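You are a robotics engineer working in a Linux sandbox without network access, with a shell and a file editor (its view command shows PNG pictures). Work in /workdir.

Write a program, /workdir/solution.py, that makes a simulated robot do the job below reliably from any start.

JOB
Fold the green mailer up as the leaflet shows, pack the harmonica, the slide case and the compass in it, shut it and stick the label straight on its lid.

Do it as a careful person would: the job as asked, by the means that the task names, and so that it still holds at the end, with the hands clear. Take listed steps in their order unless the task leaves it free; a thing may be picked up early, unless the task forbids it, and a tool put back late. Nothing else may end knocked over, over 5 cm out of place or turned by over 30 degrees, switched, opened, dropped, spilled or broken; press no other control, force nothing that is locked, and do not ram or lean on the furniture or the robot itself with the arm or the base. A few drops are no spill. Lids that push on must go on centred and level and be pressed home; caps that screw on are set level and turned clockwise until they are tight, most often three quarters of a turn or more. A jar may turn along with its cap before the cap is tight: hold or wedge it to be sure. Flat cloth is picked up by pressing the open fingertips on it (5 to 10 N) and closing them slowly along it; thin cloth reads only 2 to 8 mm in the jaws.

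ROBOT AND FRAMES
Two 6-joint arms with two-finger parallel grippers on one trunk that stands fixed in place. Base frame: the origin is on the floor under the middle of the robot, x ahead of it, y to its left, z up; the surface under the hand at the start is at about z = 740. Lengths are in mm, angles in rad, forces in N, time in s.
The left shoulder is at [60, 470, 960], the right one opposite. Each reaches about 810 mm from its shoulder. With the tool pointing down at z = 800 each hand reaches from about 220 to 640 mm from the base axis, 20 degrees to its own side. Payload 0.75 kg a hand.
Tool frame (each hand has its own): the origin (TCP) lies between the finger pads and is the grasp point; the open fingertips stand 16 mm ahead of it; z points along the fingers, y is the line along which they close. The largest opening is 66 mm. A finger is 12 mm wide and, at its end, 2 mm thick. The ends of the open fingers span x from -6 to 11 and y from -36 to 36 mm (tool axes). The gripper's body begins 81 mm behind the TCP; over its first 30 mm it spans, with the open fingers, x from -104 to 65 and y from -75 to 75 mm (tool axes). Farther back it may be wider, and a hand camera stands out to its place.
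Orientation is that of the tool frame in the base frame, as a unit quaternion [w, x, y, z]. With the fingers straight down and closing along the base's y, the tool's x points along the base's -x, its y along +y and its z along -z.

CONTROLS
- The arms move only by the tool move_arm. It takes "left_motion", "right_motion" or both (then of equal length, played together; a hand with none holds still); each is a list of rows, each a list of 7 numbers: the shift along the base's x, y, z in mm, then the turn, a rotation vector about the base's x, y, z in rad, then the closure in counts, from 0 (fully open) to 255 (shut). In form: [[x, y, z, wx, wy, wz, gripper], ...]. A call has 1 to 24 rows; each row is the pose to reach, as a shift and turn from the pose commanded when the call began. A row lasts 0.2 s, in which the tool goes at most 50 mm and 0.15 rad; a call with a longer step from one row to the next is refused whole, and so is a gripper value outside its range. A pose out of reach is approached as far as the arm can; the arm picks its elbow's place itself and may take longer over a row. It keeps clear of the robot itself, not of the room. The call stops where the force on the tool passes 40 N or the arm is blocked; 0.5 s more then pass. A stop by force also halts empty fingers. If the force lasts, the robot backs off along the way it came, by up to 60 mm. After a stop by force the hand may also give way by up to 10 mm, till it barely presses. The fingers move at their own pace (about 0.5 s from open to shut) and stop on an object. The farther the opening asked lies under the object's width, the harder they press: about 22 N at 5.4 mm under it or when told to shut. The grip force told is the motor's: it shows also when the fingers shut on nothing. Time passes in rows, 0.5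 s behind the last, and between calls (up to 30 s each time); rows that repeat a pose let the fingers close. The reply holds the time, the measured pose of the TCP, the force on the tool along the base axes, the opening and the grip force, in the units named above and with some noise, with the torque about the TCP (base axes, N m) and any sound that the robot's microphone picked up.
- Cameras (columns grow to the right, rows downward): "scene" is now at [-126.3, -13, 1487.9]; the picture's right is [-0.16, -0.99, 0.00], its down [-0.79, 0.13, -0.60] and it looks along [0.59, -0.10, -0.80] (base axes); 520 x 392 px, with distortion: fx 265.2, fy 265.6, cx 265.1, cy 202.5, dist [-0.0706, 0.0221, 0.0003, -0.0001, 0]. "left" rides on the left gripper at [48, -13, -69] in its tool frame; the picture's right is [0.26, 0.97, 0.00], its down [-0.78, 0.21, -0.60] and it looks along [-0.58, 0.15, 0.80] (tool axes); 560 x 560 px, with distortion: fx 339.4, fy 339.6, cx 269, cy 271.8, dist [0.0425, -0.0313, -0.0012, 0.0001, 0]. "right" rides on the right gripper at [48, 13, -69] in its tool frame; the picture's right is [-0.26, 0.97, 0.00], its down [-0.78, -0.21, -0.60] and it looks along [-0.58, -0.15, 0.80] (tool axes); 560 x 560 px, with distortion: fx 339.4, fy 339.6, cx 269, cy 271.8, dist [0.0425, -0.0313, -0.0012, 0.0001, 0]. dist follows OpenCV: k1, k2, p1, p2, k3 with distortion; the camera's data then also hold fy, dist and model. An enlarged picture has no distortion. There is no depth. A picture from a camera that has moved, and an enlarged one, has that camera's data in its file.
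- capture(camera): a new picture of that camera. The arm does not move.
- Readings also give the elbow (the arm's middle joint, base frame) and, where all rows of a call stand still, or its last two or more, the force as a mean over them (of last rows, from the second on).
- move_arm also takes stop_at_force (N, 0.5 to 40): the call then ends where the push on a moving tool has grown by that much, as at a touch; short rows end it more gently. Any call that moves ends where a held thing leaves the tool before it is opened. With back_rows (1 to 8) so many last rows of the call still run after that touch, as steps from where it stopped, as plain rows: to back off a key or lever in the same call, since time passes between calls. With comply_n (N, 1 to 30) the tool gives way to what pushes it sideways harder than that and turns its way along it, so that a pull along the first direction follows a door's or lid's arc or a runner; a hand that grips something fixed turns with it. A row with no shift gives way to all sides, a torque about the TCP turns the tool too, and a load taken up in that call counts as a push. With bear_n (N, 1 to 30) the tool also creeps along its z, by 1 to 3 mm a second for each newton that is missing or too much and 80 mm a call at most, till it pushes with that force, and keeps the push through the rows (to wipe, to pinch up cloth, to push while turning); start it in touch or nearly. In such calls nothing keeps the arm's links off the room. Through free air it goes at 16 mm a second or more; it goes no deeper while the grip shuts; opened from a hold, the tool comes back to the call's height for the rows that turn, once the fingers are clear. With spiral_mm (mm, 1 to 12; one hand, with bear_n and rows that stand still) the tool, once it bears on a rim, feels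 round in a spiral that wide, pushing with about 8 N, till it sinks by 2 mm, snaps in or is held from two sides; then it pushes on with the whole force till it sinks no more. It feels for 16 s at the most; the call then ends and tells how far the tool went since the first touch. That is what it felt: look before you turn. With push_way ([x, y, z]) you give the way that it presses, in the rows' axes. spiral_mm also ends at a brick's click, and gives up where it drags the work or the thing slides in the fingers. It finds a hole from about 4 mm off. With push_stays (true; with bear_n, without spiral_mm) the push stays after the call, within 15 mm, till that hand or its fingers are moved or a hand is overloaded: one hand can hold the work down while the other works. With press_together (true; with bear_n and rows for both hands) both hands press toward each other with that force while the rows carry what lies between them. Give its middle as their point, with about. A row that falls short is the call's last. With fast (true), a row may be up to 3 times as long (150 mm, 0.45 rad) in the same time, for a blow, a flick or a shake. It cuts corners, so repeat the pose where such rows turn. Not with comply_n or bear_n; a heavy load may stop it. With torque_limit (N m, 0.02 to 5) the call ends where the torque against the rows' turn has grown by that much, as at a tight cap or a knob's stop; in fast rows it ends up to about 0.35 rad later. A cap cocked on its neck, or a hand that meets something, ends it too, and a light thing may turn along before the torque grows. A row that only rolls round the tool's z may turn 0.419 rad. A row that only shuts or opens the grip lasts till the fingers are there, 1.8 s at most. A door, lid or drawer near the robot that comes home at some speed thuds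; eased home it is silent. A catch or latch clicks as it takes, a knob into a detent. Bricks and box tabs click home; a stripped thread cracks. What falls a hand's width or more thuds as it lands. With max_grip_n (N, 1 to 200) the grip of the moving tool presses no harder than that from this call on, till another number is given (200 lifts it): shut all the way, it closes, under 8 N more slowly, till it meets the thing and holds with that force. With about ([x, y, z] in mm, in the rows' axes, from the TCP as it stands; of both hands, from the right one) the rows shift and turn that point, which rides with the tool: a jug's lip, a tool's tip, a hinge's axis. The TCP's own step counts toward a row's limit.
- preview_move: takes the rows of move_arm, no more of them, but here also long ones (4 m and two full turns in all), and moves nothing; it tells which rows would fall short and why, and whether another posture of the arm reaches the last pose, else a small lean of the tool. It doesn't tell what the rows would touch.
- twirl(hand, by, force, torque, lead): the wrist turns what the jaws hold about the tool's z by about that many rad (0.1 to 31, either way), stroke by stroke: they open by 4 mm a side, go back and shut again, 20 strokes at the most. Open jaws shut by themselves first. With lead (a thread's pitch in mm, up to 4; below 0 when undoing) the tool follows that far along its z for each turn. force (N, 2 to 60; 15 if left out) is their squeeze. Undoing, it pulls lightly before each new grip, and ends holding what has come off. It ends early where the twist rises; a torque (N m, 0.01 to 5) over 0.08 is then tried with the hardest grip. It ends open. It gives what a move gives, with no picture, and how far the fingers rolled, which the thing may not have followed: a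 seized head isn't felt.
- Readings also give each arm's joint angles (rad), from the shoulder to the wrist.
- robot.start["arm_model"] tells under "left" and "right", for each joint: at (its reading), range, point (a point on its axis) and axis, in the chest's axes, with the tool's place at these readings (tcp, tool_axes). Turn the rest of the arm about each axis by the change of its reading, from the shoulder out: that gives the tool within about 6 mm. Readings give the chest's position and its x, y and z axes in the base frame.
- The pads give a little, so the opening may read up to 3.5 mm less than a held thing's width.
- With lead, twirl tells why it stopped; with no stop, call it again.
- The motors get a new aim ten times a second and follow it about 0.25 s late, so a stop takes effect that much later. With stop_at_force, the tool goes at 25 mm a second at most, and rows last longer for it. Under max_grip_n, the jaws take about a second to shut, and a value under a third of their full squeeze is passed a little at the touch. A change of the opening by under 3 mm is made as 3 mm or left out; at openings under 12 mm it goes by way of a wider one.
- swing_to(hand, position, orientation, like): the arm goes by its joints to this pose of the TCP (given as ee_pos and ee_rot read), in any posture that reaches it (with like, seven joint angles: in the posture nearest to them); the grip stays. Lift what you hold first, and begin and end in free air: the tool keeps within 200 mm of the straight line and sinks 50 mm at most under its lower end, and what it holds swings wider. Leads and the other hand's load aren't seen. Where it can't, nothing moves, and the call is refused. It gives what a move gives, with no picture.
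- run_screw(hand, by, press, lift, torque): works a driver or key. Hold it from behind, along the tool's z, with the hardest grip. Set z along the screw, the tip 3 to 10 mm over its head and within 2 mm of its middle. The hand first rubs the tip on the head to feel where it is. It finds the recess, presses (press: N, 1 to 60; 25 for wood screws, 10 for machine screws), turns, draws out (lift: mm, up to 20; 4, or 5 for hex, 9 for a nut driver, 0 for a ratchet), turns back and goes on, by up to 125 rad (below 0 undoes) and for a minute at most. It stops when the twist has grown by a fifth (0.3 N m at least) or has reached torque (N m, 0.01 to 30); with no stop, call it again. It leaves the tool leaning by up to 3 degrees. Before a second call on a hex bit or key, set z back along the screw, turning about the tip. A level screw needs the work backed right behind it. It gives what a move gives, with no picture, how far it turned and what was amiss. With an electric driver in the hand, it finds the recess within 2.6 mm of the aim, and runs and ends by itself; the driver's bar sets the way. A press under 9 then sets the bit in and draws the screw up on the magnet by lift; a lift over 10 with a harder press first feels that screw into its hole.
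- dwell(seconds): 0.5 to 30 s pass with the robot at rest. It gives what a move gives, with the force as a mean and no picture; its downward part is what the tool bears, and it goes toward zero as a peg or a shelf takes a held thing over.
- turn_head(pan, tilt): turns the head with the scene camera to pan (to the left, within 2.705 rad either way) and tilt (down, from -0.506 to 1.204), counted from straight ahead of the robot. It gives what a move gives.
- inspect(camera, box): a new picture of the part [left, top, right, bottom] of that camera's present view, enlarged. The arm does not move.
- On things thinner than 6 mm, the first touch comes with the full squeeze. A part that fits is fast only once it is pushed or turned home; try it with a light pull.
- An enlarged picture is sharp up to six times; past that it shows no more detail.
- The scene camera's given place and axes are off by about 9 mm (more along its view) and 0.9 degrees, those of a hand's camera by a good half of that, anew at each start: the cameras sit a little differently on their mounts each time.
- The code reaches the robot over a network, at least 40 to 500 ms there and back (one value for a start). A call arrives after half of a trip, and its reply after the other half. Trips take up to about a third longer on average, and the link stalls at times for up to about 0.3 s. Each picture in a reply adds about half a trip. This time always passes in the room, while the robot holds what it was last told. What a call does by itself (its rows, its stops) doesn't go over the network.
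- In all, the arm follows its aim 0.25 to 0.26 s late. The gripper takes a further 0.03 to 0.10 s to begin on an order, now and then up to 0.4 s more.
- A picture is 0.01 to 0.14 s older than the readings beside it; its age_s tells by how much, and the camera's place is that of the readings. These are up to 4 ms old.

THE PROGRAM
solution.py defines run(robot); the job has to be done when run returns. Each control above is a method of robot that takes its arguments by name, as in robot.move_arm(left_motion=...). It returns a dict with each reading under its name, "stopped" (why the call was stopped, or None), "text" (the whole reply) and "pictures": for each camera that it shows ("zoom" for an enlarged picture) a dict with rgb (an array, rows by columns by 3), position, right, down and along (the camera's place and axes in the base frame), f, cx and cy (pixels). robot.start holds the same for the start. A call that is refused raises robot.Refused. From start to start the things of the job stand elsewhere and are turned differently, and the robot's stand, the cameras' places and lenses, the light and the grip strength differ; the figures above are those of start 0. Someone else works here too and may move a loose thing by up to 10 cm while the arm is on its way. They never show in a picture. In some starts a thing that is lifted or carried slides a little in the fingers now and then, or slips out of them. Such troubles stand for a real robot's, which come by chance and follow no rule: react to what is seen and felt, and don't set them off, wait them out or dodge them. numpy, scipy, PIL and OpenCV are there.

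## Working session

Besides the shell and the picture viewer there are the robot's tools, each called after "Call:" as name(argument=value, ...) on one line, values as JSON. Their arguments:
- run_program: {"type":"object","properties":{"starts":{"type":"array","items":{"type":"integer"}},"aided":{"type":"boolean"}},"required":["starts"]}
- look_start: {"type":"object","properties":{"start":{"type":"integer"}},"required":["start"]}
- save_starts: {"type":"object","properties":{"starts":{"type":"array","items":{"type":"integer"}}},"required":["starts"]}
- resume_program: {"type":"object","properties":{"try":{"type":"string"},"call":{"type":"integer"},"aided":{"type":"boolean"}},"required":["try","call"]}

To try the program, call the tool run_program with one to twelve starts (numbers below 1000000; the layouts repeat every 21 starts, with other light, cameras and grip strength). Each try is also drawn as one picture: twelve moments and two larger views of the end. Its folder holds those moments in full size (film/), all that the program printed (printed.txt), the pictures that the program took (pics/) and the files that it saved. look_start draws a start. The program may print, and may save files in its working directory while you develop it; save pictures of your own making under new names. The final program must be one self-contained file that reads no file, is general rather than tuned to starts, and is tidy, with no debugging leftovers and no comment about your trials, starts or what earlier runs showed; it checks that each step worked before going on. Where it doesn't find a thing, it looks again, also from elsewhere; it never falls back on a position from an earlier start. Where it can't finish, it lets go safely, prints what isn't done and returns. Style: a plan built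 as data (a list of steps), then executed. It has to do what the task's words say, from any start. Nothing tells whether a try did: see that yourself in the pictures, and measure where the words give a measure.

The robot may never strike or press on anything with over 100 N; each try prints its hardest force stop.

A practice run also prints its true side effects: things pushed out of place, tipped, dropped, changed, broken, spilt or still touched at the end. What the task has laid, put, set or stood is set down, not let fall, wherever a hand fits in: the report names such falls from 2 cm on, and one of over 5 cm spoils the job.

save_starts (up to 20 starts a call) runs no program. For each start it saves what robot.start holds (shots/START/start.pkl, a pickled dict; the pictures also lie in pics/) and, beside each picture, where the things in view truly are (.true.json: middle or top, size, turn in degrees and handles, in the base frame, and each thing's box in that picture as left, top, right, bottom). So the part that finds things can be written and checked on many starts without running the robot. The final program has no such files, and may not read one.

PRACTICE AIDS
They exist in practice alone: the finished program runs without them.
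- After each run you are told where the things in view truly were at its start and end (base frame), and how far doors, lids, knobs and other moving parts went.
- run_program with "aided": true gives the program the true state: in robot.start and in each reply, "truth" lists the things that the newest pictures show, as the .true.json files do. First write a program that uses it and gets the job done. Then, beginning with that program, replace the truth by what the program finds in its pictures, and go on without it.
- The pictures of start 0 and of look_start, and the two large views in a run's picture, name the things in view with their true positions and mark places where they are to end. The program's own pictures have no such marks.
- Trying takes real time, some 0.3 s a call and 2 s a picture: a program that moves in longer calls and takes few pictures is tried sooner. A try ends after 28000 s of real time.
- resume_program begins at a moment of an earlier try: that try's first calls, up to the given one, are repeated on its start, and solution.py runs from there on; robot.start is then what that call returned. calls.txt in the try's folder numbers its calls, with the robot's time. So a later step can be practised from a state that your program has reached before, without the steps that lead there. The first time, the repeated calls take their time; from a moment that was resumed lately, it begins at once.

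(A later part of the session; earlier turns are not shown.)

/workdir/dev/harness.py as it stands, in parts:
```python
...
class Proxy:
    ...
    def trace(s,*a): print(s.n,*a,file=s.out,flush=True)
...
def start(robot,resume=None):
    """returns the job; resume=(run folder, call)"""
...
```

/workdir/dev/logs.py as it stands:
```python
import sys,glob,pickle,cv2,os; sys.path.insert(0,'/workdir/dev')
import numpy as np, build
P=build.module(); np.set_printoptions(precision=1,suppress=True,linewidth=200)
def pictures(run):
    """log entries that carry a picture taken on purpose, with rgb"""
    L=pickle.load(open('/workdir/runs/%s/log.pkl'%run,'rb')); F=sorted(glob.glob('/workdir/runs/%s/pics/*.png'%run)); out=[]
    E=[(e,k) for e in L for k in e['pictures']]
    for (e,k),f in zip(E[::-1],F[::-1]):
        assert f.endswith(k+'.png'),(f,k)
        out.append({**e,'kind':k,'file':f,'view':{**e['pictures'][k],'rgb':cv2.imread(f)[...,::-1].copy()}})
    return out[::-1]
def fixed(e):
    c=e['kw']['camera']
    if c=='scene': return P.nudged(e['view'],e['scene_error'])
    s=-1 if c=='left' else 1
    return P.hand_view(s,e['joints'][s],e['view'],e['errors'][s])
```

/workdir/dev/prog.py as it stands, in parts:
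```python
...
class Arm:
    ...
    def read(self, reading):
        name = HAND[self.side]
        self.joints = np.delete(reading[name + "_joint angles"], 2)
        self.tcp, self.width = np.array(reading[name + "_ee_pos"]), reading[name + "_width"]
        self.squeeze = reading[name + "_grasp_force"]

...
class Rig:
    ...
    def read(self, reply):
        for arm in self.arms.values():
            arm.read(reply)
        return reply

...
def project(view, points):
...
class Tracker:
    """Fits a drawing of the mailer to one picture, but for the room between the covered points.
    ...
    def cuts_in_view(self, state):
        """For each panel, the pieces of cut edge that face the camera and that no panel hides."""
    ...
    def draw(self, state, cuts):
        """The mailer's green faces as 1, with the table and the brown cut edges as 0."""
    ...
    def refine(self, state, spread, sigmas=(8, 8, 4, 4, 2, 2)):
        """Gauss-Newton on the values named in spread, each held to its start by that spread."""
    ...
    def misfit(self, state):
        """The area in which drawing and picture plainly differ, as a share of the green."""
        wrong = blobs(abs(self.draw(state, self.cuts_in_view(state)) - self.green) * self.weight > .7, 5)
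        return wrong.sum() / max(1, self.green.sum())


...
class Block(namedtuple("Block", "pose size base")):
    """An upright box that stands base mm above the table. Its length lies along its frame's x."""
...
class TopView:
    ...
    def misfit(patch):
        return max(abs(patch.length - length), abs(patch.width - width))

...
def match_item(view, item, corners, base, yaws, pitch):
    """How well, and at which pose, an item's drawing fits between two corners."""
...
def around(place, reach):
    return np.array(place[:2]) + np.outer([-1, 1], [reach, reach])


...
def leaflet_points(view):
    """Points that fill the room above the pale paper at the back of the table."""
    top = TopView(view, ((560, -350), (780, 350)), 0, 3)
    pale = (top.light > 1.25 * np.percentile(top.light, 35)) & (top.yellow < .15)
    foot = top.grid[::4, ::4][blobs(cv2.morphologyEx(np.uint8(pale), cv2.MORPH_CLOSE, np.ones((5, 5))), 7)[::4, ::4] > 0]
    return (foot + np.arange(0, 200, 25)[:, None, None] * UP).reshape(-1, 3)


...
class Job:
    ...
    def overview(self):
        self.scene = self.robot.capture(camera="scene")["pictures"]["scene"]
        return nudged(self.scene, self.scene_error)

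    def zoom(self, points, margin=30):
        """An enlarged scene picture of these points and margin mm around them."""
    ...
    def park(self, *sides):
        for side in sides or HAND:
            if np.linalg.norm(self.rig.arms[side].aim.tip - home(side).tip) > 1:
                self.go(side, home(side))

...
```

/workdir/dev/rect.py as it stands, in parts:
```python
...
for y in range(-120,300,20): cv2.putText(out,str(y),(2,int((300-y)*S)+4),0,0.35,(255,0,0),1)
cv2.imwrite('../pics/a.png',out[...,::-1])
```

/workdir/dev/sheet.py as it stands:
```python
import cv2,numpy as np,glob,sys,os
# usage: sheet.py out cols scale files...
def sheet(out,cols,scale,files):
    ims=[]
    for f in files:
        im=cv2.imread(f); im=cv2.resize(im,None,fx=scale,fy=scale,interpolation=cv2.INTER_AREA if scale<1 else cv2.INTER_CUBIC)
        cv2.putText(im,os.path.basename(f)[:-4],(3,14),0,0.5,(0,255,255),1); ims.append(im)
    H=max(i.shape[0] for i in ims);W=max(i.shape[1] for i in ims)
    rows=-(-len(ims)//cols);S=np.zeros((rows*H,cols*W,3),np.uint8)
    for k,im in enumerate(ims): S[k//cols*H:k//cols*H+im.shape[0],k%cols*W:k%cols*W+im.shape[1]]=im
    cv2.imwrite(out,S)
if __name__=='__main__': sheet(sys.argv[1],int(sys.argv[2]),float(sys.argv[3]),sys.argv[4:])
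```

```bash
cd /workdir; sed -n '/END 0 /,/END 2 /p' runs/098_start0/trace.txt | grep -v -E "inspect|capture|SNAP" | sed -e 's/; the comm.*//' -e 's/square_blank:[0-9]*>//' -e 's/raise_front:[0-9]*>//' | cut -c1-190 | head -70
```

```text
70 END 0 find the things and calibrate True 368,-66,-113.0 d[ 5.5  2.6 -0. ] lr=0/-1+0
71 LOOK 369,-66,-113.0 d[ 0.5 -0.2  0. ] lr=0/-1+0 
75 LOOK 369,-67,-113.0 d[ 0.5 -0.3  0. ] lr=0/0+-1 rr=0/0+-1 
76 91 make_room:1248>slide_mailer:1218>press_on:1157  |l [-74  69   7] e[ 0.5 -1.3 -1.6] f[-3 -7  2] w0/17 |r [75 71  9] e[0.  0.6 0. ] f[-1  2  2] w0/15 
77 93 make_room:1248>slide_mailer:1218>press_on:1158  |l [-74  71   7] e[1.5 1.5 3.3] f[ 4  7 17] w0/17 |r [75 70  5] e[-0.4 -0.3  0.9] f[-5  2 18] w0/16 
78 LOOK 370,-68,-113.4 d[ 0.1 -0.5 -0.3] lr=0/0+-1 rr=0/0+-1 
79 96 make_room:1248>slide_mailer:1226  |l [-134   16    6] e[-5.   0.9  2.8] f[ 4 10  7] w0/18 |r [10 74  4] e[1.5 0.2 0.7] f[14 -4 18] w0/16 
80 99 make_room:1248>slide_mailer:1230>lift_off:1164  |l [-75  72  94] e[0.1 1.8 0.3] f[ 0  0 -3] w0/18 |r [75 72 94] e[-0.1  1.9  0.3] f[ 1 -1 -4] w0/16 
85 LOOK 372,-25,-97.4 d[ 0.2  0.  -0.3] 
90 LOOK 372,-25,-97.4 d[ 0.3  0.3 -0.4] lr=0/0+-1 rr=0/0+-1 
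91 115 make_room:1248>slide_mailer:1218>press_on:1157  |l [-76  66   7] e[-1.3 -4.4 -2.3] f[-5 -7  4] w0/18 |r [76 68  8] e[ 1.3 -2.1 -1.1] f[ 2 -2  2] w0/16 
92 117 make_room:1248>slide_mailer:1218>press_on:1158  |l [-74  69   6] e[ 0.6 -0.5  2.6] f[ 3  6 23] w0/17 |r [76 68  4] e[ 0.6 -1.7  0.7] f[ 0  1 19] w0/15 
93 LOOK 374,-26,-98.0 d[0.2 0.8 0.1] lr=0/0+-1 rr=0/0+-1 
94 120 make_room:1248>slide_mailer:1226  |l [-83  51   6] e[-4.5  0.5  2.7] f[6 9 8] w0/17 |r [73 73  5] e[2.2 1.6 1. ] f[12 -3 16] w0/16 
95 123 make_room:1248>slide_mailer:1230>lift_off:1164  |l [-75  71  94] e[-0.5  0.7  0.3] f[-1  0 -4] w0/17 |r [74 71 94] e[-0.6  1.5  0.1] f[ 0 -1 -4] w0/16 
100 LOOK 370,-26,-91.8 d[-0.1 -0.1  0.2] 
100 END 1 square the blank True 370,-26,-91.8 d[-0.1 -0.1  0.2]
101 LOOK 370,-26,-91.8 d[-0.  -0.1  0.2] 
105 LOOK 370,-27,-91.8 d[-0.  -0.4  0.2] lr=0/0+-1 
106 138 nip_front:1309  |r [ 47 -87   8] e[ 1.7 -1.3 -0.6] f[0 0 2] w66/0 
107 LOOK 370,-27,-91.8 d[-0.1 -0.2  0.3] lr=0/0+-1 
108 139 nip_front:1311>settle:472  |r [ 44 -85   9] e[-1.3  0.8  0. ] f[ 5 -2  1] w66/0 
109 142 nip_front:1312  |r [ 43 -85   3] e[-1.8  1.   0.6] f[-11   5  23] w65/0 
110 144 nip_front:1313  |r [ 44 -85   3] e[-1.5 -0.7  0.5] f[ 4 -4 19] w59/10 
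111 147 nip_front:1314  |r [ 44 -82  19] e[-0.7 -2.8 -1.6] f[1 0 6] w54/0 stopped in row 12 (right hand): the force on the tool passed its limit at 40 N (the readings are from after the stop
114 151 let_go:1871  |r [ 44 -81  19] e[-0.6  0.8  0.8] f[ 5 -4  1] w50/0 
115 153 let_go:1872  |r [ 44 -45 119] e[-0.6  0.5  0.2] f[ 2 -1 -3] w50/0 
120 LOOK 367,-27,-92.0 d[-0.6 -0.1  0.1] F=11/? 
121 LOOK 367,-27,-92.0 d[-0.6 -0.1  0.1] F=11/? 
125 LOOK 367,-27,-92.0 d[-0.5  0.2  0.1] F=11/8 rr=0/0+-1 
126 167 press_on:1157  |l [10 19 11] e[-0.  -0.2 -1.2] f[-5 -5  3] w0/17 
127 170 press_on:1158  |l [12 20  9] e[2.  1.2 2.6] f[ 9  8 26] w0/18 
128 LOOK 368,-27,-91.9 d[-0.4 -0.1  0.1] F=11/8 rr=0/0+-1 
134 180 raise_front:1333  |r [ 21 -95  22] e[ 0.7 -1.5 11.3] f[-1  1  4] w66/0 right hand out of reach, approached as far as the arm can: row 5 (row 5: the arm would meet the robot's body; s
137 183 let_go:1871  |r [ 21 -95  23] e[0.3 0.  0.5] f[-6  3 -4] w66/0 
138 186 let_go:1872  |r [  20 -111  131] e[-0.8 -1.5  0.1] f[ 1  0 -4] w66/0 
139 187 let_go:1871  |l [14 20 15] e[2.  0.3 5.5] f[ 0  0 -1] w20/0 
140 189 let_go:1872  |l [-26  43 105] e[0.1 1.4 0.3] f[ 1  1 -3] w20/0 
147 LOOK 376,-31,-91.8 d[-0.8  0.6  0.3] F=11/? 
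148 LOOK 376,-31,-91.8 d[-0.8  0.5  0.3] F=11/? 
152 LOOK 376,-30,-91.8 d[-0.7  0.8  0.2] F=11/8 rr=0/0+-1 
153 207 press_on:1157  |l [ 9 18 10] e[-1.3 -1.3 -2.2] f[-7 -7  3] w0/17 
154 210 press_on:1158  |l [11 20 10] e[1.3 1.2 3. ] f[ 7  4 24] w0/17 
155 LOOK 377,-33,-91.7 d[-0.5  0.8  0.3] F=11/8 lr=0/0+-1 
160 218 raise_front:1333  |r [ 21 -95  10] e[ 1.4 -1.5 -1.5] f[-1  1  2] w66/0 
161 224 raise_front:1334  |r [ 21 -16  47] e[ 0.6 -7.3  9.1] f[ 4 -6  5] w20/0 
162 225 raise_front:1334  |r [20 -8 40] e[0.3 1.  2.6] f[ 7 -8  9] w20/1 
163 246 wait:380  |l [ 9 19 10] e[0.7 1.2 2.9] f[ 5  3 26] w0/17 |r [20 -6 38] e[0.3 3.3 0.4] f[ 4 -5  7] w20/2 
164 249 raise_front:1336  |r [ 20 -54  52] e[ 0.2 -0.1 -0.7] f[-8  4 -3] w55/0 
165 250 raise_front:1337  |r [ 20 -54 113] e[-0.5 -0.3  0.3] f[ 2  0 -4] w55/0 
166 253 lift_off:1164  |l [  9  18 108] e[0.7 0.5 1.2] f[-1 -1 -4] w0/17 
173 LOOK 378,-32,-91.7 d[-0.2 -0.4  0.3] F=84/? 
173 END 2 raise the front wall True 378,-32,-91.7 d[-0.2 -0.4  0.3] F=84/?
```

```bash
cd /workdir; for s in 1 2 4 5 6; do echo "== $s"; sed -n '/END 1 /,/END 2 /p' runs/098_start$s/trace.txt | grep -E "nip_front:131[2-6] |LOOK.*F=[0-9]?[0-9]/" | sed -e 's/; the comm.*//' -e 's/raise_front:[0-9]*>//' | cut -c1-120 | head -12; done; sed -n '1305,1320p' dev/prog.py
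```

```text
== 1
97 122 nip_front:1312  |r [ 46 -88   2] e[ 1.3 -2.2 -0.2] f[-5  4 28] w66/0 
98 123 nip_front:1313  |r [ 46 -87   2] e[ 1.5 -2.8 -0.3] f[ 6 -7 21] w58/9 
99 127 nip_front:1314  |r [ 48 -82  19] e[ 3.1 -2.9 -1.4] f[  9 -11  22] w57/9 
101 141 nip_front:1316  |r [ 47 -83  12] e[ 2.  -1.2 -0.8] f[-8  4  3] w49/0 
107 LOOK 390,-3,-87.5 d[ 0.2  0.1 -0.5] F=16/? 
111 LOOK 390,-3,-87.5 d[ 0.3  0.1 -0.5] F=16/13 rr=0/0+-1 
114 LOOK 390,-3,-87.5 d[ 0.2  0.  -0.5] F=16/13 rr=0/0+-1 
131 LOOK 391,1,-87.7 d[-0.4  0.   0.3] F=85/? 
== 2
110 139 nip_front:1312  |r [ 45 -86   4] e[-0.  -0.1  1.3] f[-10   5  27] w66/0 
111 141 nip_front:1313  |r [ 45 -86   4] e[ 0.1 -1.8  1.2] f[ 2 -3 24] w60/11 
112 144 nip_front:1314  |r [ 45 -82  21] e[ 0.5 -3.6  0.4] f[-5  1 24] w55/9 
114 159 nip_front:1316  |r [ 46 -84  14] e[ 0.9 -2.3  1.5] f[-6  3  5] w52/2 
120 LOOK 391,13,-90.7 d[-0.2  1.2 -0.1] F=16/? 
124 LOOK 391,13,-90.7 d[-0.1  1.3 -0.1] F=16/14 rr=0/0+-1 
127 LOOK 391,13,-90.7 d[-0.1  0.5 -0.1] F=16/14 rr=0/0+-1 
144 LOOK 391,15,-90.7 d[-0.9  0.7 -0.1] F=85/? 
== 4
94 99 nip_front:1312  |r [ 47 -87   3] e[ 1.7 -0.9 -0. ] f[-1  1 26] w66/0 
95 101 nip_front:1313  |r [ 47 -86   3] e[ 1.6 -1.1 -0.1] f[ 3 -3 23] w60/10 
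96 104 nip_front:1314  |r [ 47 -81  19] e[ 2.1 -2.1 -0.9] f[  6 -10  22] w57/8 
98 118 nip_front:1316  |r [ 47 -83  12] e[ 2.5 -0.9 -1.1] f[-5  6  3] w48/0 
104 LOOK 390,4,-84.8 d[-0.2  0.5 -0.3] F=14/? 
108 LOOK 390,4,-84.8 d[-0.1  0.6 -0.3] F=14/11 lr=0/0+-1 
111 LOOK 390,4,-84.8 d[ 0.1  0.4 -0.3] F=14/11 rr=0/0+-1 
128 LOOK 391,7,-84.7 d[-0.3  0.1 -0.2] F=84/? 
== 5
123 185 nip_front:1312  |r [ 45 -87   3] e[ 0.4 -0.6  0.5] f[-5  2 25] w66/0 
124 187 nip_front:1313  |r [ 46 -85   3] e[ 0.7 -0.5  0.7] f[ 6 -5 20] w59/9 
125 190 nip_front:1314  |r [ 46 -81  20] e[ 0.9 -2.3 -0.4] f[ 6 -9 20] w55/7 
127 206 nip_front:1316  |r [ 46 -84  14] e[ 1.1 -1.8  0.8] f[-4  4  1] w50/0 
133 LOOK 384,-16,-90.6 d[-0.3  0.5 -0.3] F=16/? 
137 LOOK 384,-16,-90.6 d[-0.3  0.5 -0.3] F=16/12 lr=0/0+-1 
140 LOOK 384,-15,-90.7 d[ 0.5  0.9 -0.4] F=16/12 rr=0/0+-1 
158 LOOK 384,-13,-90.7 d[-0.2 -0.1 -0.4] F=85/? 
== 6
94 103 nip_front:1312  |r [ 47 -86   3] e[ 2.4 -0.3  0.1] f[-3  4 29] w66/0 
95 105 nip_front:1313  |r [ 47 -84   3] e[2.3 0.6 0.1] f[ 7 -3 20] w59/9 
96 108 nip_front:1314  |r [ 47 -80  20] e[ 1.6 -1.   0.3] f[ 7 -9 21] w55/7 
98 123 nip_front:1316  |r [ 47 -84  13] e[ 1.8 -1.8  0.3] f[-8  4  4] w55/10 
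104 LOOK 388,10,-87.7 d[-0.2 -1.  -0.1] F=7/? 
105 LOOK 388,10,-87.7 d[-0.2 -1.1 -0.1] F=12/? 
106 LOOK 388,10,-87.6 d[-0.3 -1.  -0. ] F=12/? 
110 LOOK 388,10,-87.6 d[-0.3 -0.9 -0. ] F=12/17 lr=0/0+-1 
113 LOOK 388,10,-87.6 d[-0.3 -0.9 -0. ] F=12/17 lr=0/0+-1 
130 LOOK 387,12,-87.8 d[ 0.2 -1.9 -0.2] F=84/? 
def nip_front(job):
    """Squeeze the wall's edge against a finger that presses on the floor, and roll the hand about that finger."""
    start = nipping(-2.5, 0, OPEN)
    job.hover({RIGHT: start.shifted(70 * UP)})
    job.move(RIGHT, start.shifted(45 * UP), start.shifted(6 * UP))
    job.confirm()
    job.rig.settle(RIGHT)
    job.move(RIGHT, start, start.pushing(-19 * UP), step=2.5)
    job.move(RIGHT, nipping(-2.5, 19, 63).opened(50), hold=4, max_grip_n=11)
    job.move(RIGHT, *[nipping(tilt, 19).opened(50) for tilt in (8, 20, 32)], turn=.06)
    job.rig.wait(12)
    job.move(RIGHT, nipping(17, 8).opened(50), turn=.06)
    job.move(RIGHT, nipping(17, 8).opened(OPEN), hold=1, max_grip_n=200)
    job.move(RIGHT, nipping(10).shifted(-8 * DEEP + 5 * UP).opened(OPEN), nipping(0).shifted(-15 * DEEP + 70 * UP).opened(OPEN),
             step=12)
```

```bash
cd /workdir; cat > dev/slides.sh <<'E'
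for r in "$@"; do echo "== $r"; grep -E -A14 "slide_mailer:[0-9]+  \|" runs/$r/trace.txt | grep -E "slide_mailer:[0-9]+  \||LOOK|lift_off" | sed -e 's/; the comm.*//' -e 's/>make_room:[0-9]*>slide_mailer:[0-9]*//' -e 's/\(LOOK [^ ]*\) .*/\1/' | cut -c1-130; done
E
sed -n '/^466 LOOK/,/^485 LOOK/p' runs/096_start11/trace.txt | grep -v inspect | sed -e 's/pack:[0-9]*>make_room:[0-9]*>//' | cut -c1-100; for s in 0 4 5; do echo == $s;  sed -n '/END 11 /,/END 12 /p' runs/098_start$s/trace.txt | grep -v -E "inspect|SNAP" | sed -e 's/pack:[0-9]*>//' -e 's/make_room:[0-9]*>//' -e 's/\(LOOK [^ ]* d[^]]*]\).*/\1/' | cut -c1-130 | head -44; done
```

```text
466 LOOK 369,-10,-88.8 d[0.1 0.  0.3] F=89/89 B=87/89 lfe=90/89 lbe=90/89 lo=90/89 lr=180/80+98 lw=9
467 980 slide_mailer:1226  |r [117  38   3] e[ 6.2  0.6 -0.7] f[-9  1 13] w66/0 
468 983 slide_mailer:1230>lift_off:1164  |r [  0 -51 131] e[ 0.  -0.4 -2.7] f[ 1  0 -3] w66/0 
472 LOOK 422,-124,-85.3 d[ 1.  -0.9 -0.3] F=88/89 B=89/? lfe=90/? lbe=90/? lo=90/? lr=180/-1+-1 lw=9
476 LOOK 422,-124,-85.6 d[ 1.  -0.8 -0.6] F=88/89 B=89/? lfe=90/89 lbe=90/? lo=90/? lr=180/80+98 lw=
477 997 slide_mailer:1218>press_on:1157  |r [-2 -9 11] e[-2.   0.1 -0.5] f[ 4 -4  2] w66/0 
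478 1000 slide_mailer:1218>press_on:1158  |r [ 0 -7  3] e[-0.3 -0.7 -1.1] f[-12  12  23] w66/0 
479 LOOK 421,-125,-85.4 d[ 0.9 -0.  -0.3] F=89/89 B=89/89 lfe=90/89 lbe=90/89 lo=90/89 lr=180/80+98 
480 1004 slide_mailer:1226  |r [ -8 -20   3] e[-2.5 -8.4 -0.6] f[ 2  7 14] w66/0 
481 1007 slide_mailer:1230>lift_off:1164  |r [ -1 -53 134] e[-1.5 -2.  -0.1] f[ 0  0 -3] w66/0 
485 LOOK 406,-119,-84.7 d[ 1.9 -0.5  0.4] F=88/? B=89/? lfe=90/? lbe=90/? lo=90/? lr=180/-1+-1 lw=93
== 0
552 END 11 fold the left wing True 355,-46,-89.3 d[ 0.3  0.1 -0.3] F=89/? B=87/? lfe=90/? lbe=90/? lo=90/? lr=180/-1+-1 lw=94/95 r
553 LOOK 355,-46,-89.2 d[ 0.2 -0.  -0.2]
557 LOOK 354,-46,-89.5 d[-1.1  0.1 -0.5]
558 1078 slide_mailer:1218>press_on:1157  |r [-1 -9 13] e[-0.6 -0.6  0.7] f[ 6 -4  2] w66/0 
559 1081 slide_mailer:1218>press_on:1158  |r [ 0 -6  5] e[-0.2 -0.4  1.3] f[-9  4 31] w66/0 
560 LOOK 355,-46,-89.3 d[ 0.3  0.1 -0.3]
561 1086 slide_mailer:1226  |r [82 53  5] e[7.4 0.4 1. ] f[-6 -3 17] w66/0 
562 1090 slide_mailer:1230>lift_off:1164  |r [ -1 -49 133] e[-0.9  1.7 -1.5] f[ 1 -1 -3] w66/0 
566 LOOK 425,-123,-88.7 d[ 1.3 -0.6  0.3]
570 LOOK 425,-123,-88.8 d[ 1.  -0.5  0.3]
571 1103 slide_mailer:1218>press_on:1157  |r [ 0 -9 12] e[ 0.3 -0.4 -0.2] f[ 5 -5  3] w66/0 
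572 1106 slide_mailer:1218>press_on:1158  |r [ 0 -6  5] e[ 0.1 -0.2  1.3] f[-8  7 27] w66/0 
573 LOOK 426,-123,-88.7 d[ 1.7 -0.5  0.4]
574 1108 slide_mailer:1226  |r [-1 -8  5] e[2.5 8.8 1. ] f[ 0 -1  6] w66/0 stopped in row 5 (right hand): the force on the tool pa
577 1112 let_go:1871  |r [ 0 -8  5] e[0.1 0.1 0.3] f[-3  4 -3] w66/0 
578 1114 let_go:1872  |r [  0 -22 114] e[0.1 0.6 0.5] f[ 1 -2 -4] w66/0 
583 LOOK 425,-123,-88.7 d[ 1.  -0.4  0.3]
584 LOOK 425,-123,-88.7 d[ 0.9 -0.4  0.3]
588 LOOK 425,-123,-88.9 d[ 0.9 -0.4  0.2]
589 1128 slide_mailer:1218>press_on:1157  |r [ 1 -8 11] e[ 1.1  0.4 -1.1] f[ 4 -5  2] w66/0 
590 1132 slide_mailer:1218>press_on:1158  |r [-1 -5  5] e[-0.6  1.3  1.4] f[-10   9  26] w65/0 
591 LOOK 425,-122,-88.7 d[ 1.4 -0.8  0.3]
592 1135 slide_mailer:1226  |r [ -4 -24   5] e[-1.5 -7.6  1.4] f[-2  8 16] w66/0 
593 1138 slide_mailer:1230>lift_off:1164  |r [  2 -51 134] e[ 1.7  0.4 -0.3] f[ 1 -1 -3] w66/0 
597 LOOK 406,-118,-88.4 d[ 0.7 -0.7  0.6]
601 LOOK 406,-118,-88.7 d[ 0.6 -0.6  0.4]
602 1151 slide_mailer:1218>press_on:1157  |r [-1 -9 12] e[-0.5 -0.1  0.1] f[ 4 -5  2] w66/0 
603 1154 slide_mailer:1218>press_on:1158  |r [ 0 -6  5] e[-0.3 -0.1  1.1] f[-6  4 31] w66/0 
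604 LOOK 406,-118,-88.4 d[ 1.1 -0.4  0.6]
605 1158 slide_mailer:1226  |r [5 1 5] e[ 2.1 -1.3  1.2] f[  2 -13  24] w66/0 
606 1162 slide_mailer:1230>lift_off:1164  |r [ -1 -51 133] e[-1.1  0.4 -1.3] f[ 1  0 -4] w66/0 
610 LOOK 418,-123,-89.1 d[ 1.7 -0.1 -0. ]
613 1171 pick:1628  |r [412  64  40] e[ 1.4 -0.4 -0.3] f[0 3 2] w66/0 
614 capture pick:1629>hand_picture:973 
614 NOTE harmonica Block(pose=array([ 489. , -533.2,    0. ]), size=(100, 27, 18), base=8) Block(pose=array([ 488.5, -530.7,    0.
615 1174 pick:1635  |r [408  64  14] e[-0.2 -0.6 -0.2] f[1 3 2] w66/0 
616 1177 pick:1636  |r [408  63  12] e[-0.  -1.4 -1.9] f[0 2 7] w26/13 
617 1179 pick:1640  |r [409  64 123] e[ 0.2  0.  -1. ] f[-1 -1 -4] w26/12 
622 LOOK 417,-123,-88.9 d[ 0.9 -0.2  0.2]
623 capture offset_in_hand:1653>hand_picture:973 
623 NOTE in hand 0.7200334 -4.0 2.0
624 1189 pack:1678  |r [ 0 25 28] e[ 0.4 -0.5 -0.8] f[ 4 -4  2] w26/13 
625 1190 pack:1680  |r [ 0 32 16] e[-0.2 -0.5 -0.5] f[ 5 -5  2] w26/13 
626 1192 release:1646  |r [-1 34 16] e[-0.5  0.6  0.1] f[ 3 -3  1] w35/0 
== 4
474 END 11 fold the left wing True 403,-11,-91.0 d[ 1.7  0.  -0.5] F=89/? B=87/? lfe=90/? lbe=90/? lo=90/? lr=180/80+-1 lw=95/94 r
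475 LOOK 403,-11,-91.0 d[ 1.7  0.1 -0.5]
479 LOOK 401,-11,-91.1 d[ 0.1 -0.  -0.6]
480 870 slide_mailer:1218>press_on:1157  |r [-1 -9 12] e[-0.7  0.2  0.1] f[ 7 -5  1] w66/0 
481 872 slide_mailer:1218>press_on:1158  |r [-2 -6  5] e[-1.5 -0.4  0.8] f[-11   6  28] w66/0 
482 LOOK 399,-11,-91.0 d[-2.6  0.3 -0.6]
483 876 slide_mailer:1226  |r [105  13   4] e[6.4 0.3 0.5] f[-10   3  13] w66/1 
484 880 slide_mailer:1230>lift_off:1164  |r [ -1 -51 133] e[-0.9  0.4 -1. ] f[ 0  0 -4] w66/0 
488 LOOK 419,-117,-88.7 d[ 2.1 -0.9 -0.2]
492 LOOK 420,-118,-89.5 d[ 2.5 -1.2 -1. ]
493 891 slide_mailer:1218>press_on:1157  |r [-1 -8 13] e[-0.8  0.8  1.3] f[ 4 -4  2] w66/0 
494 894 slide_mailer:1218>press_on:1158  |r [-1 -5  4] e[-1.2  0.6  0.2] f[-11  10  23] w66/0 
496 capture slide_mailer:1218>press_on:1159>confirm:1056>look:991>search:977>overview:959 
498 capture slide_mailer:1218>press_on:1159>confirm:1056>look:991>search:977>overview:959 
500 capture slide_mailer:1218>press_on:1159>confirm:1056>look:991>search:977>overview:959 
501 898 let_go:1871  |r [ 0 -4  9] e[-3.4  3.8  4.8] f[-1  2 -2] w66/0 
502 900 let_go:1872  |r [  2 -22 111] e[-1.3  0.9 -1.4] f[ 0  0 -3] w66/0 
506 LOOK 419,-119,-88.8 d[ 2.8 -1.1 -0.3]
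507 LOOK 418,-119,-89.0 d[ 2.2 -0.7 -0.5]
512 capture slide_mailer:1218>press_on:1156>hover:1062>confirm:1056>look:991>search:977>overview:959 
513 LOOK 419,-120,-89.6 d[ 2.7 -1.4 -1.1]
514 912 slide_mailer:1218>press_on:1157  |r [-1 -7 13] e[-1.2  1.5  0.9] f[ 4 -4  2] w66/0 
515 915 slide_mailer:1218>press_on:1158  |r [-1 -5  4] e[-0.9  1.4  0.3] f[-12  10  24] w66/0 
517 capture slide_mailer:1218>press_on:1159>confirm:1056>look:991>search:977>overview:959 
519 capture slide_mailer:1218>press_on:1159>confirm:1056>look:991>search:977>overview:959 
521 capture slide_mailer:1218>press_on:1159>confirm:1056>look:991>search:977>overview:959 
522 920 let_go:1871  |r [2 2 8] e[-2.7  3.6  3.9] f[ 1  0 -3] w66/0 
523 922 let_go:1872  |r [  5 -16 111] e[-0.1  0.  -1.3] f[ 0  0 -4] w66/0 
527 LOOK 418,-120,-89.7 d[ 3.  -0.6 -1.2]
528 LOOK 418,-120,-89.0 d[ 2.6 -0.6 -0.6]
532 LOOK 417,-120,-90.0 d[ 1.4 -0.8 -1.5]
533 933 slide_mailer:1218>press_on:1157  |r [-2 -7 13] e[-1.7  1.9  0.9] f[ 2 -2  2] w66/0 
534 936 slide_mailer:1218>press_on:1158  |r [-1 -5  4] e[-0.6  0.6  0.3] f[-9  9 25] w66/0 
535 LOOK 416,-119,-90.4 d[ 0.8  0.  -1.9]
536 940 slide_mailer:1226  |r [ -4 -19   5] e[ 5.1 -2.2  0.7] f[-9  3 17] w66/0 
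537 943 slide_mailer:1230>lift_off:1164  |r [ -2 -50 133] e[-1.6  0.6 -0.8] f[-1  0 -4] w66/0 
541 LOOK 405,-117,-88.2 d[ 1.8 -0.1  0.3]
545 LOOK 400,-117,-88.8 d[-3.7  0.3 -0.3]
546 954 slide_mailer:1218>press_on:1157  |r [ 0 -8 13] e[-0.3  0.8  1.2] f[ 4 -3  3] w66/0 
547 957 slide_mailer:1218>press_on:1158  |r [ 0 -6  4] e[-0.1  0.1  0.3] f[-5  5 26] w66/0 
548 LOOK 398,-117,-88.4 d[-5.7  0.1  0. ]
549 961 slide_mailer:1226  |r [-2  0  5] e[ 5.5 -1.7  0.6] f[-10   3  14] w66/0 
550 964 slide_mailer:1230>lift_off:1164  |r [ -1 -51 133] e[-0.8  0.4 -1. ] f[ 0  1 -4] w66/0 
554 LOOK 411,-117,-87.8 d[ 1.5 -0.4 -0.3]
== 5
580 END 11 fold the left wing True 353,-47,-89.5 d[ 0.8  0.6 -0.2] F=89/? B=87/? lfe=90/? lbe=90/? lo=90/? lr=180/-1+-1 lw=93/? rf
581 LOOK 353,-47,-89.5 d[ 0.8  0.5 -0.2]
585 LOOK 353,-46,-89.7 d[ 0.2  0.7 -0.4]
586 1214 slide_mailer:1218>press_on:1157  |r [-1 -8 13] e[-1.1  0.3  0.7] f[ 6 -4  2] w66/0 
587 1217 slide_mailer:1218>press_on:1158  |r [-1 -6  5] e[-1.5  0.2  1.1] f[-14   6  26] w65/0 
588 LOOK 354,-46,-89.4 d[ 1.2 -0.1 -0.1]
589 1222 slide_mailer:1226  |r [81 56  5] e[6.3 0.8 1.3] f[-10  -2  15] w66/0 
590 1226 slide_mailer:1230>lift_off:1164  |r [ -1 -51 132] e[-0.9  0.  -2.1] f[ 0  0 -4] w66/0 
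594 LOOK 422,-125,-86.4 d[ 0.  -1.  -0.1]
597 1236 pick:1628  |r [ 243 -149   42] e[-0.2  0.1  1.6] f[-1  2  3] w66/0 
598 capture pick:1629>hand_picture:973 
598 NOTE harmonica Block(pose=array([ 288.5, -377.4,    0.9]), size=(100, 27, 18), base=8) Block(pose=array([ 286.5, -376.9,    0.
599 1239 pick:1635  |r [ 244 -152   15] e[ 1.1 -0.1  1.3] f[0 0 4] w66/0 
600 1243 pick:1636  |r [ 243 -152   14] e[ 0.7 -0.9  0.3] f[0 0 5] w26/12 
601 1245 pick:1640  |r [ 243 -151  122] e[ 0.1  0.2 -1.5] f[-1  0 -5] w26/12 
605 capture hover:1062>confirm:1056>look:991>search:977>overview:959 
607 capture hover:1062>confirm:1056>look:991>search:977>overview:959 
609 capture hover:1062>confirm:1056>look:991>search:977>overview:959 
611 1258 let_go:1863  |r [ 238 -165   16] e[ 0.6 -0.4  1.2] f[-1  2  2] w26/11 
612 1260 let_go:1864>release:1646  |r [ 238 -166   15] e[ 0.8 -0.7 -0.1] f[0 2 4] w66/0 
613 1262 let_go:1864>release:1648  |r [ 238 -165   73] e[ 0.8 -0.1 -1.7] f[ 0 -1 -4] w66/0 
614 1263 let_go:1871  |r [ 238 -166   74] e[ 0.6 -0.5 -0.6] f[ 0 -1 -6] w66/0 
615 1266 let_go:1872  |r [ 238 -165  183] e[ 0.9  0.3 -2.3] f[ 0  0 -4] w66/0 
617 LOOK 422,-125,-86.3 d[ 0.1 -1.1  0. ]
621 1274 lies_in_mailer:1663  |r [ -1 -24 131] e[-1.   1.1  1. ] f[ 5 -5  0] w66/0 
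622 capture lies_in_mailer:1664>hand_picture:973 
622 NOTE harmonica None None
626 LOOK 423,-125,-86.4 d[ 0.2 -1.  -0.1]
629 1286 pick:1628  |r [ 241 -151   42] e[-0.6 -0.3  1.8] f[-2  2  4] w66/0 
630 capture pick:1629>hand_picture:973 
630 NOTE harmonica Block(pose=array([ 287.8, -376.1,    0.9]), size=(100, 27, 18), base=8) None
631 1289 let_go:1871  |r [ 242 -152   41] e[-0.2 -1.1  1. ] f[0 1 2] w66/0 
632 1291 let_go:1872  |r [ 242 -150  148] e[ 0.2  0.2 -1.8] f[ 0  1 -5] w66/0 
634 LOOK 423,-125,-86.3 d[ 0.2 -1.  -0. ]
635 LOOK 423,-125,-86.3 d[ 0.1 -1.  -0. ]
638 1299 pick:1628  |r [ 242 -151   41] e[-0.  -0.2  0.8] f[0 1 2] w66/0 
639 capture pick:1629>hand_picture:973 
639 NOTE harmonica Block(pose=array([ 287.8, -376.1,    0.9]), size=(100, 27, 18), base=8) Block(pose=array([ 285.3, -376.1,    0.
640 1302 pick:1635  |r [ 242 -153   15] e[0.1 0.3 0.9] f[-1  2  4] w66/0 
641 1306 pick:1636  |r [ 242 -153   15] e[ 0.8 -0.3  0.6] f[0 0 5] w26/12 
642 1308 pick:1640  |r [ 241 -153  122] e[-0.3 -0.4 -1.7] f[ 0 -1 -6] w26/11 
646 capture hover:1062>confirm:1056>look:991>search:977>overview:959 
648 capture hover:1062>confirm:1056>look:991>search:977>overview:959 
650 capture hover:1062>confirm:1056>look:991>search:977>overview:959 
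```

```bash
cd /workdir; cat > /tmp/v.py <<'E'
import sys; sys.path.insert(0,'/workdir/dev')
from logs import *
out=[]
for run,ns in (('098_start4',(495,515+1)),('098_start5',(604,))):
    for e in pictures(run):
        if e['n'] in ns:
            v=fixed(e); T=P.Tracker(v); st=e['state']; st2=T.refine(st,dict(x=10,y=10,yaw=5,front=3,back=3))
            print(run,e['n'],e['where'],T.misfit(st),T.misfit(st2),[round(st2[k]-st[k],1) for k in P.POSE])
            d=T.draw(st,T.cuts_in_view(st))
            out.append(np.hstack([v['rgb'][...,::-1],np.uint8(np.dstack([255*(1-T.weight),255*T.green,255*d]))]))
w=max(o.shape[1] for o in out); cv2.imwrite('pics/a.png',np.vstack([np.pad(o,((0,0),(0,w-o.shape[1]),(0,0))) for o in out]))
E
python3 /tmp/v.py
```

```text
098_start4 495 pack:1673>make_room:1248>slide_mailer:1218>press_on:1159>confirm:1056>look:986>zoom:968 0.11464455955295814 0.1055570202774996 [np.float64(0.5), np.float64(0.4), np.float64(0.1)]
098_start4 516 pack:1673>make_room:1248>slide_mailer:1218>press_on:1159>confirm:1056>look:986>zoom:968 0.11325500675312604 0.10993217828252756 [np.float64(0.7), np.float64(0.5), np.float64(0.7)]
098_start5 604 pack:1675>hover:1062>confirm:1056>look:986>zoom:968 0.10018905595702952 0.1001664399173101 [np.float64(-1.5), np.float64(-0.0), np.float64(0.2)]
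```

View /workdir/pics/a.png

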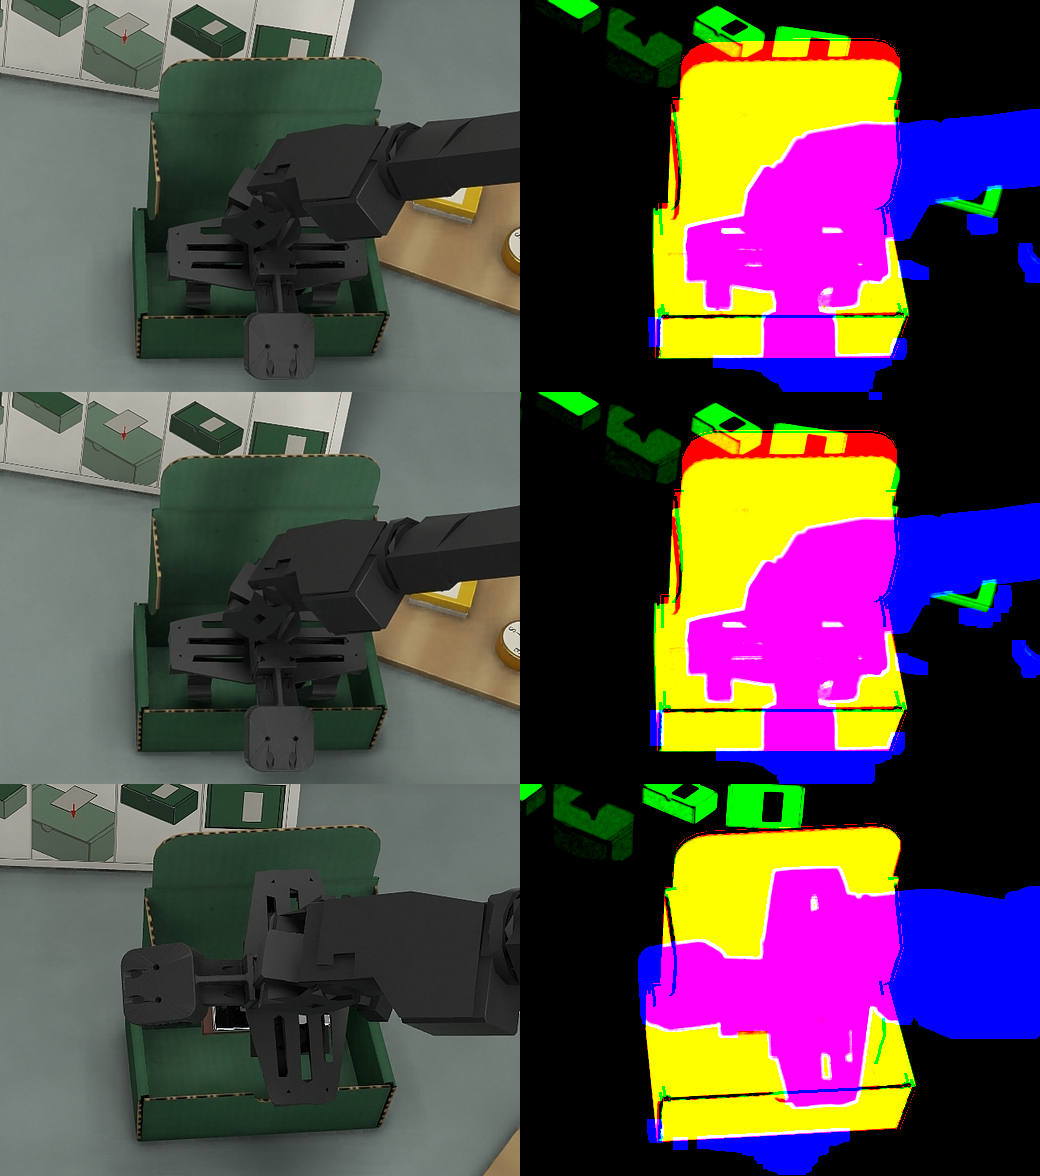

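```bash
cd /workdir; cat > /tmp/v.py <<'E'
import sys; sys.path.insert(0,'/workdir/dev')
from logs import *
out=[]
for run in ('098_start4','098_start5'):
    for e in pictures(run):
        if e['kw'].get('camera')=='right' and ('lies_in' in e['where'] and run[-1]=='4' and e['n']<650 or e['n'] in(598,630) and run[-1]=='5'):
            print(run,e['n'],e['where']); out.append(cv2.resize(e['view']['rgb'][...,::-1],None,fx=.7,fy=.7,interpolation=cv2.INTER_AREA))
            v=fixed(e)
            if run[-1]=='5':
                b=P.Block(*e['things']['harmonica']); print(P.match_item(v,P.ITEMS['harmonica'],P.around(b.pose,80),8,range(0,180,6),1.5),P.match_item(v,P.ITEMS['harmonica'],P.around(b.pose,70),8,range(44,60),.5))
            else:
                for n in ('harmonica','slide case'): print(n,P.match_item(v,P.ITEMS[n],P.around([e['state']['x'],e['state']['y']],100),3,range(0,180,6),1.5))
out=out[:2]+out[-2:]
cv2.imwrite('pics/a.png',np.vstack([np.hstack(out[:2]),np.hstack(out[2:])]))
E
python3 /tmp/v.py | sed 's/np.float..//g'; python3 - <<'E'
import glob,json,cv2
for f in sorted(glob.glob('/workdir/runs/00[0-3]*/pics/*zoom.png'))[:14]: print(f,cv2.imread(f).shape)
E
```

```text
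098_start4 575 pack:1683>lies_in_mailer:1664>hand_picture:973
harmonica ((0.7012267), (446.8334512127016), (-118.20902936418292), (1.5707963267948966))
slide case ((0.007315727), (361.3334512127016), (-62.709029364182925), (1.5707963267948966))
098_start4 599 pack:1683>lies_in_mailer:1664>hand_picture:973
harmonica ((0.70528364), (447.5417431618637), (-118.02612282509), (1.5707963267948966))
slide case ((0.33958876), (395.0417431618637), (-85.02612282509), (0.0))
098_start4 610 pack:1670>lies_in_mailer:1664>hand_picture:973
harmonica ((0.7118326), (447.3470078554398), (-117.80672564976194), (1.5707963267948966))
slide case ((0.28978008), (394.8470078554398), (-84.80672564976194), (0.0))
098_start4 637 pack:1683>lies_in_mailer:1664>hand_picture:973
harmonica ((0.70487565), (446.78905221041765), (-117.98667731859086), (1.5707963267948966))
slide case ((0.33035627), (394.28905221041765), (-84.98667731859086), (0.0))
098_start4 648 pack:1670>lies_in_mailer:1664>hand_picture:973
harmonica ((0.71275735), (447.3623064231875), (-117.8129557944103), (1.5707963267948966))
slide case ((0.29164654), (393.3623064231875), (-84.8129557944103), (0.0))
098_start5 598 pack:1674>pick:1629>hand_picture:973
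((0.35644364), (284.98956298828125), (-376.37579345703125), (0.8377580409572782)) ((0.41088873), (286.48956298828125), (-376.87579345703125), (0.9075712110370514))
098_start5 630 pack:1674>pick:1629>hand_picture:973
((0.36282307), (285.7765197753906), (-375.0941162109375), (0.8377580409572782)) ((0.40906104), (285.7765197753906), (-375.5941162109375), (0.8901179185171081))
```

View /workdir/pics/a.png

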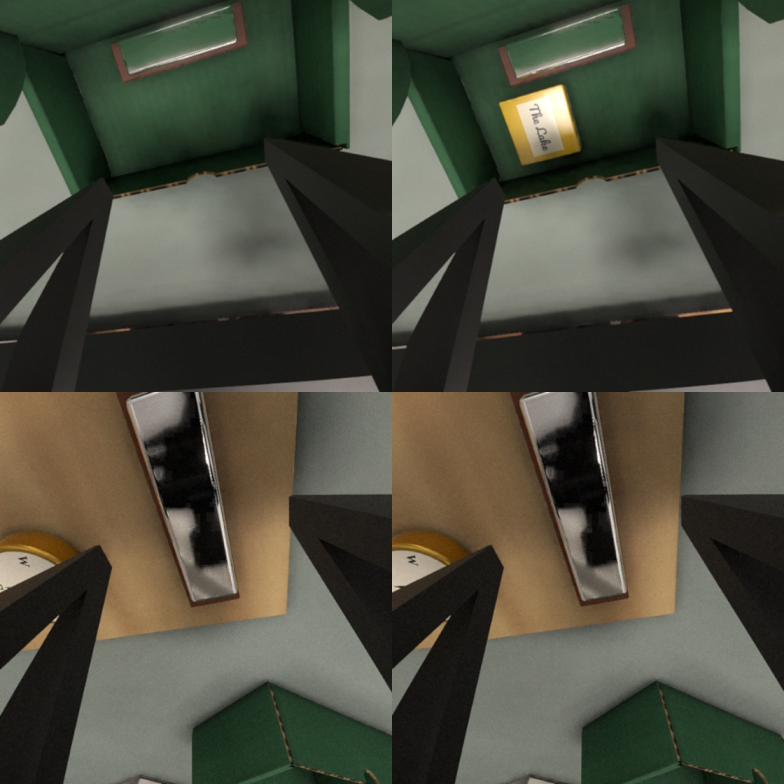

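```bash
cd /workdir; ls runs | head -5; ls runs/001*/pics | head; ls pics | head -30; ls start0/pics
```

```text
002_start0
003_start11
004_start11
005_start11
006_start11
a.png
rect_raw.png
sheet0.png
sheet1.png
000_left.json
000_left.png
000_right.json
000_right.png
000_scene.json
000_scene.pngls: cannot access 'runs/001*/pics': No such file or directory
```

```bash
cd /workdir; ls runs/002_start0/pics; python3 dev/sheet.py pics/a.png 3 .8 $(ls runs/002_start0/pics/*zoom.png | head -9)
```

```text
ls: cannot access 'runs/002_start0/pics': No such file or directory
ls: cannot access 'runs/002_start0/pics/*zoom.png': No such file or directory
Traceback (most recent call last):
  File "/workdir/dev/sheet.py", line 12, in <module>
    if __name__=='__main__': sheet(sys.argv[1],int(sys.argv[2]),float(sys.argv[3]),sys.argv[4:])
                             ~~~~~^^^^^^^^^^^^^^^^^^^^^^^^^^^^^^^^^^^^^^^^^^^^^^^^^^^^^^^^^^^^^^
  File "/workdir/dev/sheet.py", line 8, in sheet
    H=max(i.shape[0] for i in ims);W=max(i.shape[1] for i in ims)
ValueError: max() iterable argument is empty
```

View /workdir/pics/a.png

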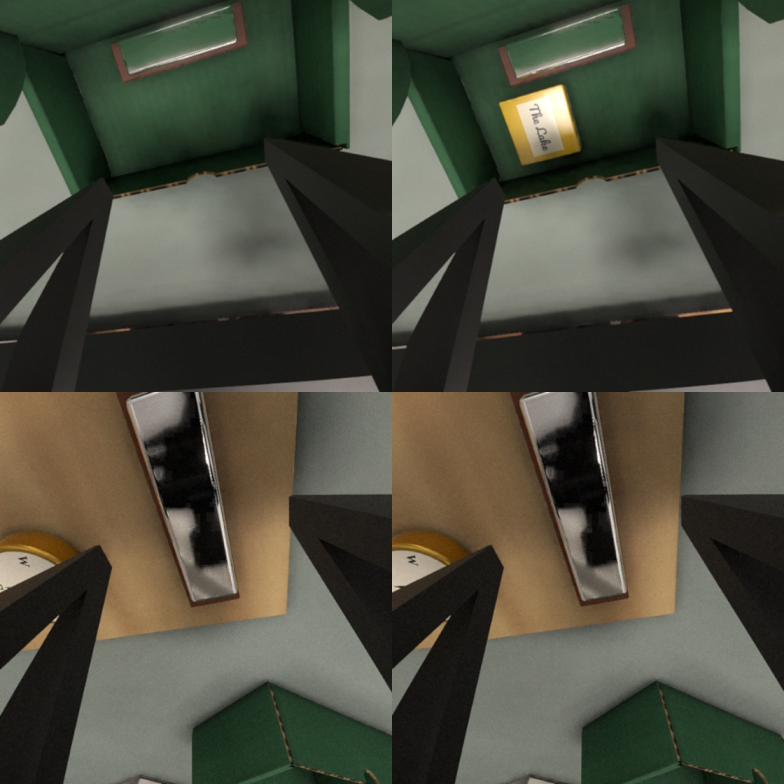

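```bash
cd /workdir; df -h . | tail -1; cat > solution.py <<'E'
import sys; sys.path.insert(0,'/workdir/dev')
from harness import *
import cv2
def run(robot):
    job=start(robot); job.park(1,-1); job.rig.read(job.robot.turn_head(pan=0.0,tilt=.95)); v=job.overview(); L=P.leaflet_points(v)
    px=P.project(v,L); a,b=px.min(0),px.max(0); print(a,b)
    job.zoom(L,10)
    for box in ([215,110,265,160],[255,110,305,160]):
        robot.inspect(camera='scene',box=[int(t) for t in (np.array(box)-[215,110,215,110]+np.tile([(a[0]+b[0])/2-25,b[1]-55],2))])
E
```

```text
/dev/vda        252G  2.4G   79G   3% /
```

Call:
run_program(starts=[11], aided=true)

```text
start 11: the program ran to its end; ended at 11 s after 10 calls; force stops 0; side effects: none; picture: runs/099_start11/film.png
truly, at the start (base frame, mm): green mailer middle [356.0, -4.0, 741.0], turned -90.0 degrees; harmonica middle [379.0, -297.0, 757.0], turned 5.0 degrees; green mailer inside top [360.0, -4.0, 743.0], turned -90.0 degrees; slide case middle [365.0, -468.0, 756.0], turned 6.0 degrees; compass middle [402.0, -382.0, 756.0], turned -18.0 degrees; label middle [367.0, 372.0, 815.0], turned -97.0 degrees; green mailer front wall middle [271.0, -4.0, 741.0], turned to 0.0 degrees (shut 90.0, open 0.0); green mailer left front ear middle [272.0, 116.0, 741.0], turned to -0.0 degrees (shut 90.0, open 0.0); green mailer left outer wall middle [357.0, 123.0, 741.0], turned to -0.0 degrees (shut 90.0, open 0.0); green mailer right front ear middle [271.0, -123.0, 741.0], turned to -0.0 degrees (shut 90.0, open 0.0); green mailer back wall middle [442.0, -5.0, 741.0], turned to -0.0 degrees (shut 90.0, open 0.0); green mailer right outer wall middle [355.0, -132.0, 741.0], turned to -0.0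 degrees (shut 90.0, open 0.0); green mailer left wall top middle [357.0, 156.0, 741.0], turned to 0.0 degrees (shut 90.0, open 0.0); green mailer left back ear middle [441.0, 115.0, 741.0], turned to 0.0 degrees (shut 90.0, open 0.0); green mailer right wall top middle [355.0, -164.0, 741.0], turned to 0.0 degrees (shut 90.0, open 0.0); green mailer left inner wall middle [357.0, 187.0, 741.0], turned to 0.0 degrees (shut 90.0, open 0.0)
truly, at the end (base frame, mm): green mailer middle [356.0, -4.0, 741.0], turned -90.0 degrees; harmonica middle [379.0, -297.0, 757.0], turned 5.0 degrees; green mailer inside top [360.0, -4.0, 743.0], turned -90.0 degrees; slide case middle [365.0, -468.0, 756.0], turned 6.0 degrees; compass middle [402.0, -382.0, 756.0], turned -18.0 degrees; label middle [367.0, 372.0, 815.0], turned -97.0 degrees; label feeder middle [412.0, 366.0, 777.0], turned -97.0 degrees; keepsake board middle [382.0, -382.0, 744.0], turned 2.0 degrees; green mailer right inner wall middle [355.0, -196.0, 741.0], turned to 0.0 degrees (shut 90.0, open 0.0); green mailer left inner wall middle [357.0, 187.0, 741.0], turned to 0.0 degrees (shut 90.0, open 0.0); green mailer right wall top middle [355.0, -164.0, 741.0], turned to 0.0 degrees (shut 90.0, open 0.0); green mailer left wall top middle [357.0, 156.0, 741.0], turned to 0.0 degrees (shut 90.0, open 0.0); green mailer right outer wall middle [355.0, -132.0, 741.0], turned to -0.0 degrees (shut 90.0, open 0.0); green mailer right front ear middle [271.0, -123.0, 741.0], turned to -0.0 degrees (shut 90.0, open 0.0); green mailer left front ear middle [272.0, 116.0, 741.0], turned to -0.0 degrees (shut 90.0, open 0.0); green mailer left outer wall middle [357.0, 123.0, 741.0], turned to -0.0 degrees (shut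 90.0, open 0.0)
truly, parts that move: green mailer front wall turns from 90 (shut) to 0 (open) degrees: 0 at the start, 0 to 0 on the way, 0 at the end; green mailer left front ear turns from 90 (shut) to 0 (open) degrees: -0 at the start, -0 to -0 on the way, -0 at the end; green mailer left outer wall turns from 90 (shut) to 0 (open) degrees: -0 at the start, -0 to -0 on the way, -0 at the end; green mailer right front ear turns from 90 (shut) to 0 (open) degrees: -0 at the start, -0 to -0 on the way, -0 at the end; green mailer back wall turns from 90 (shut) to 0 (open) degrees: -0 at the start, -0 to -0 on the way, -0 at the end; green mailer right outer wall turns from 90 (shut) to 0 (open) degrees: -0 at the start, -0 to -0 on the way, -0 at the end; green mailer left wall top turns from 90 (shut) to 0 (open) degrees: 0 at the start, 0 to 0 on the way, 0 at the end; green mailer left back ear turns from 90 (shut) to 0 (open) degrees: 0 at the start, 0 to 0 on the way, 0 at the end
[172.5  96. ] [292.1 144.5]
```

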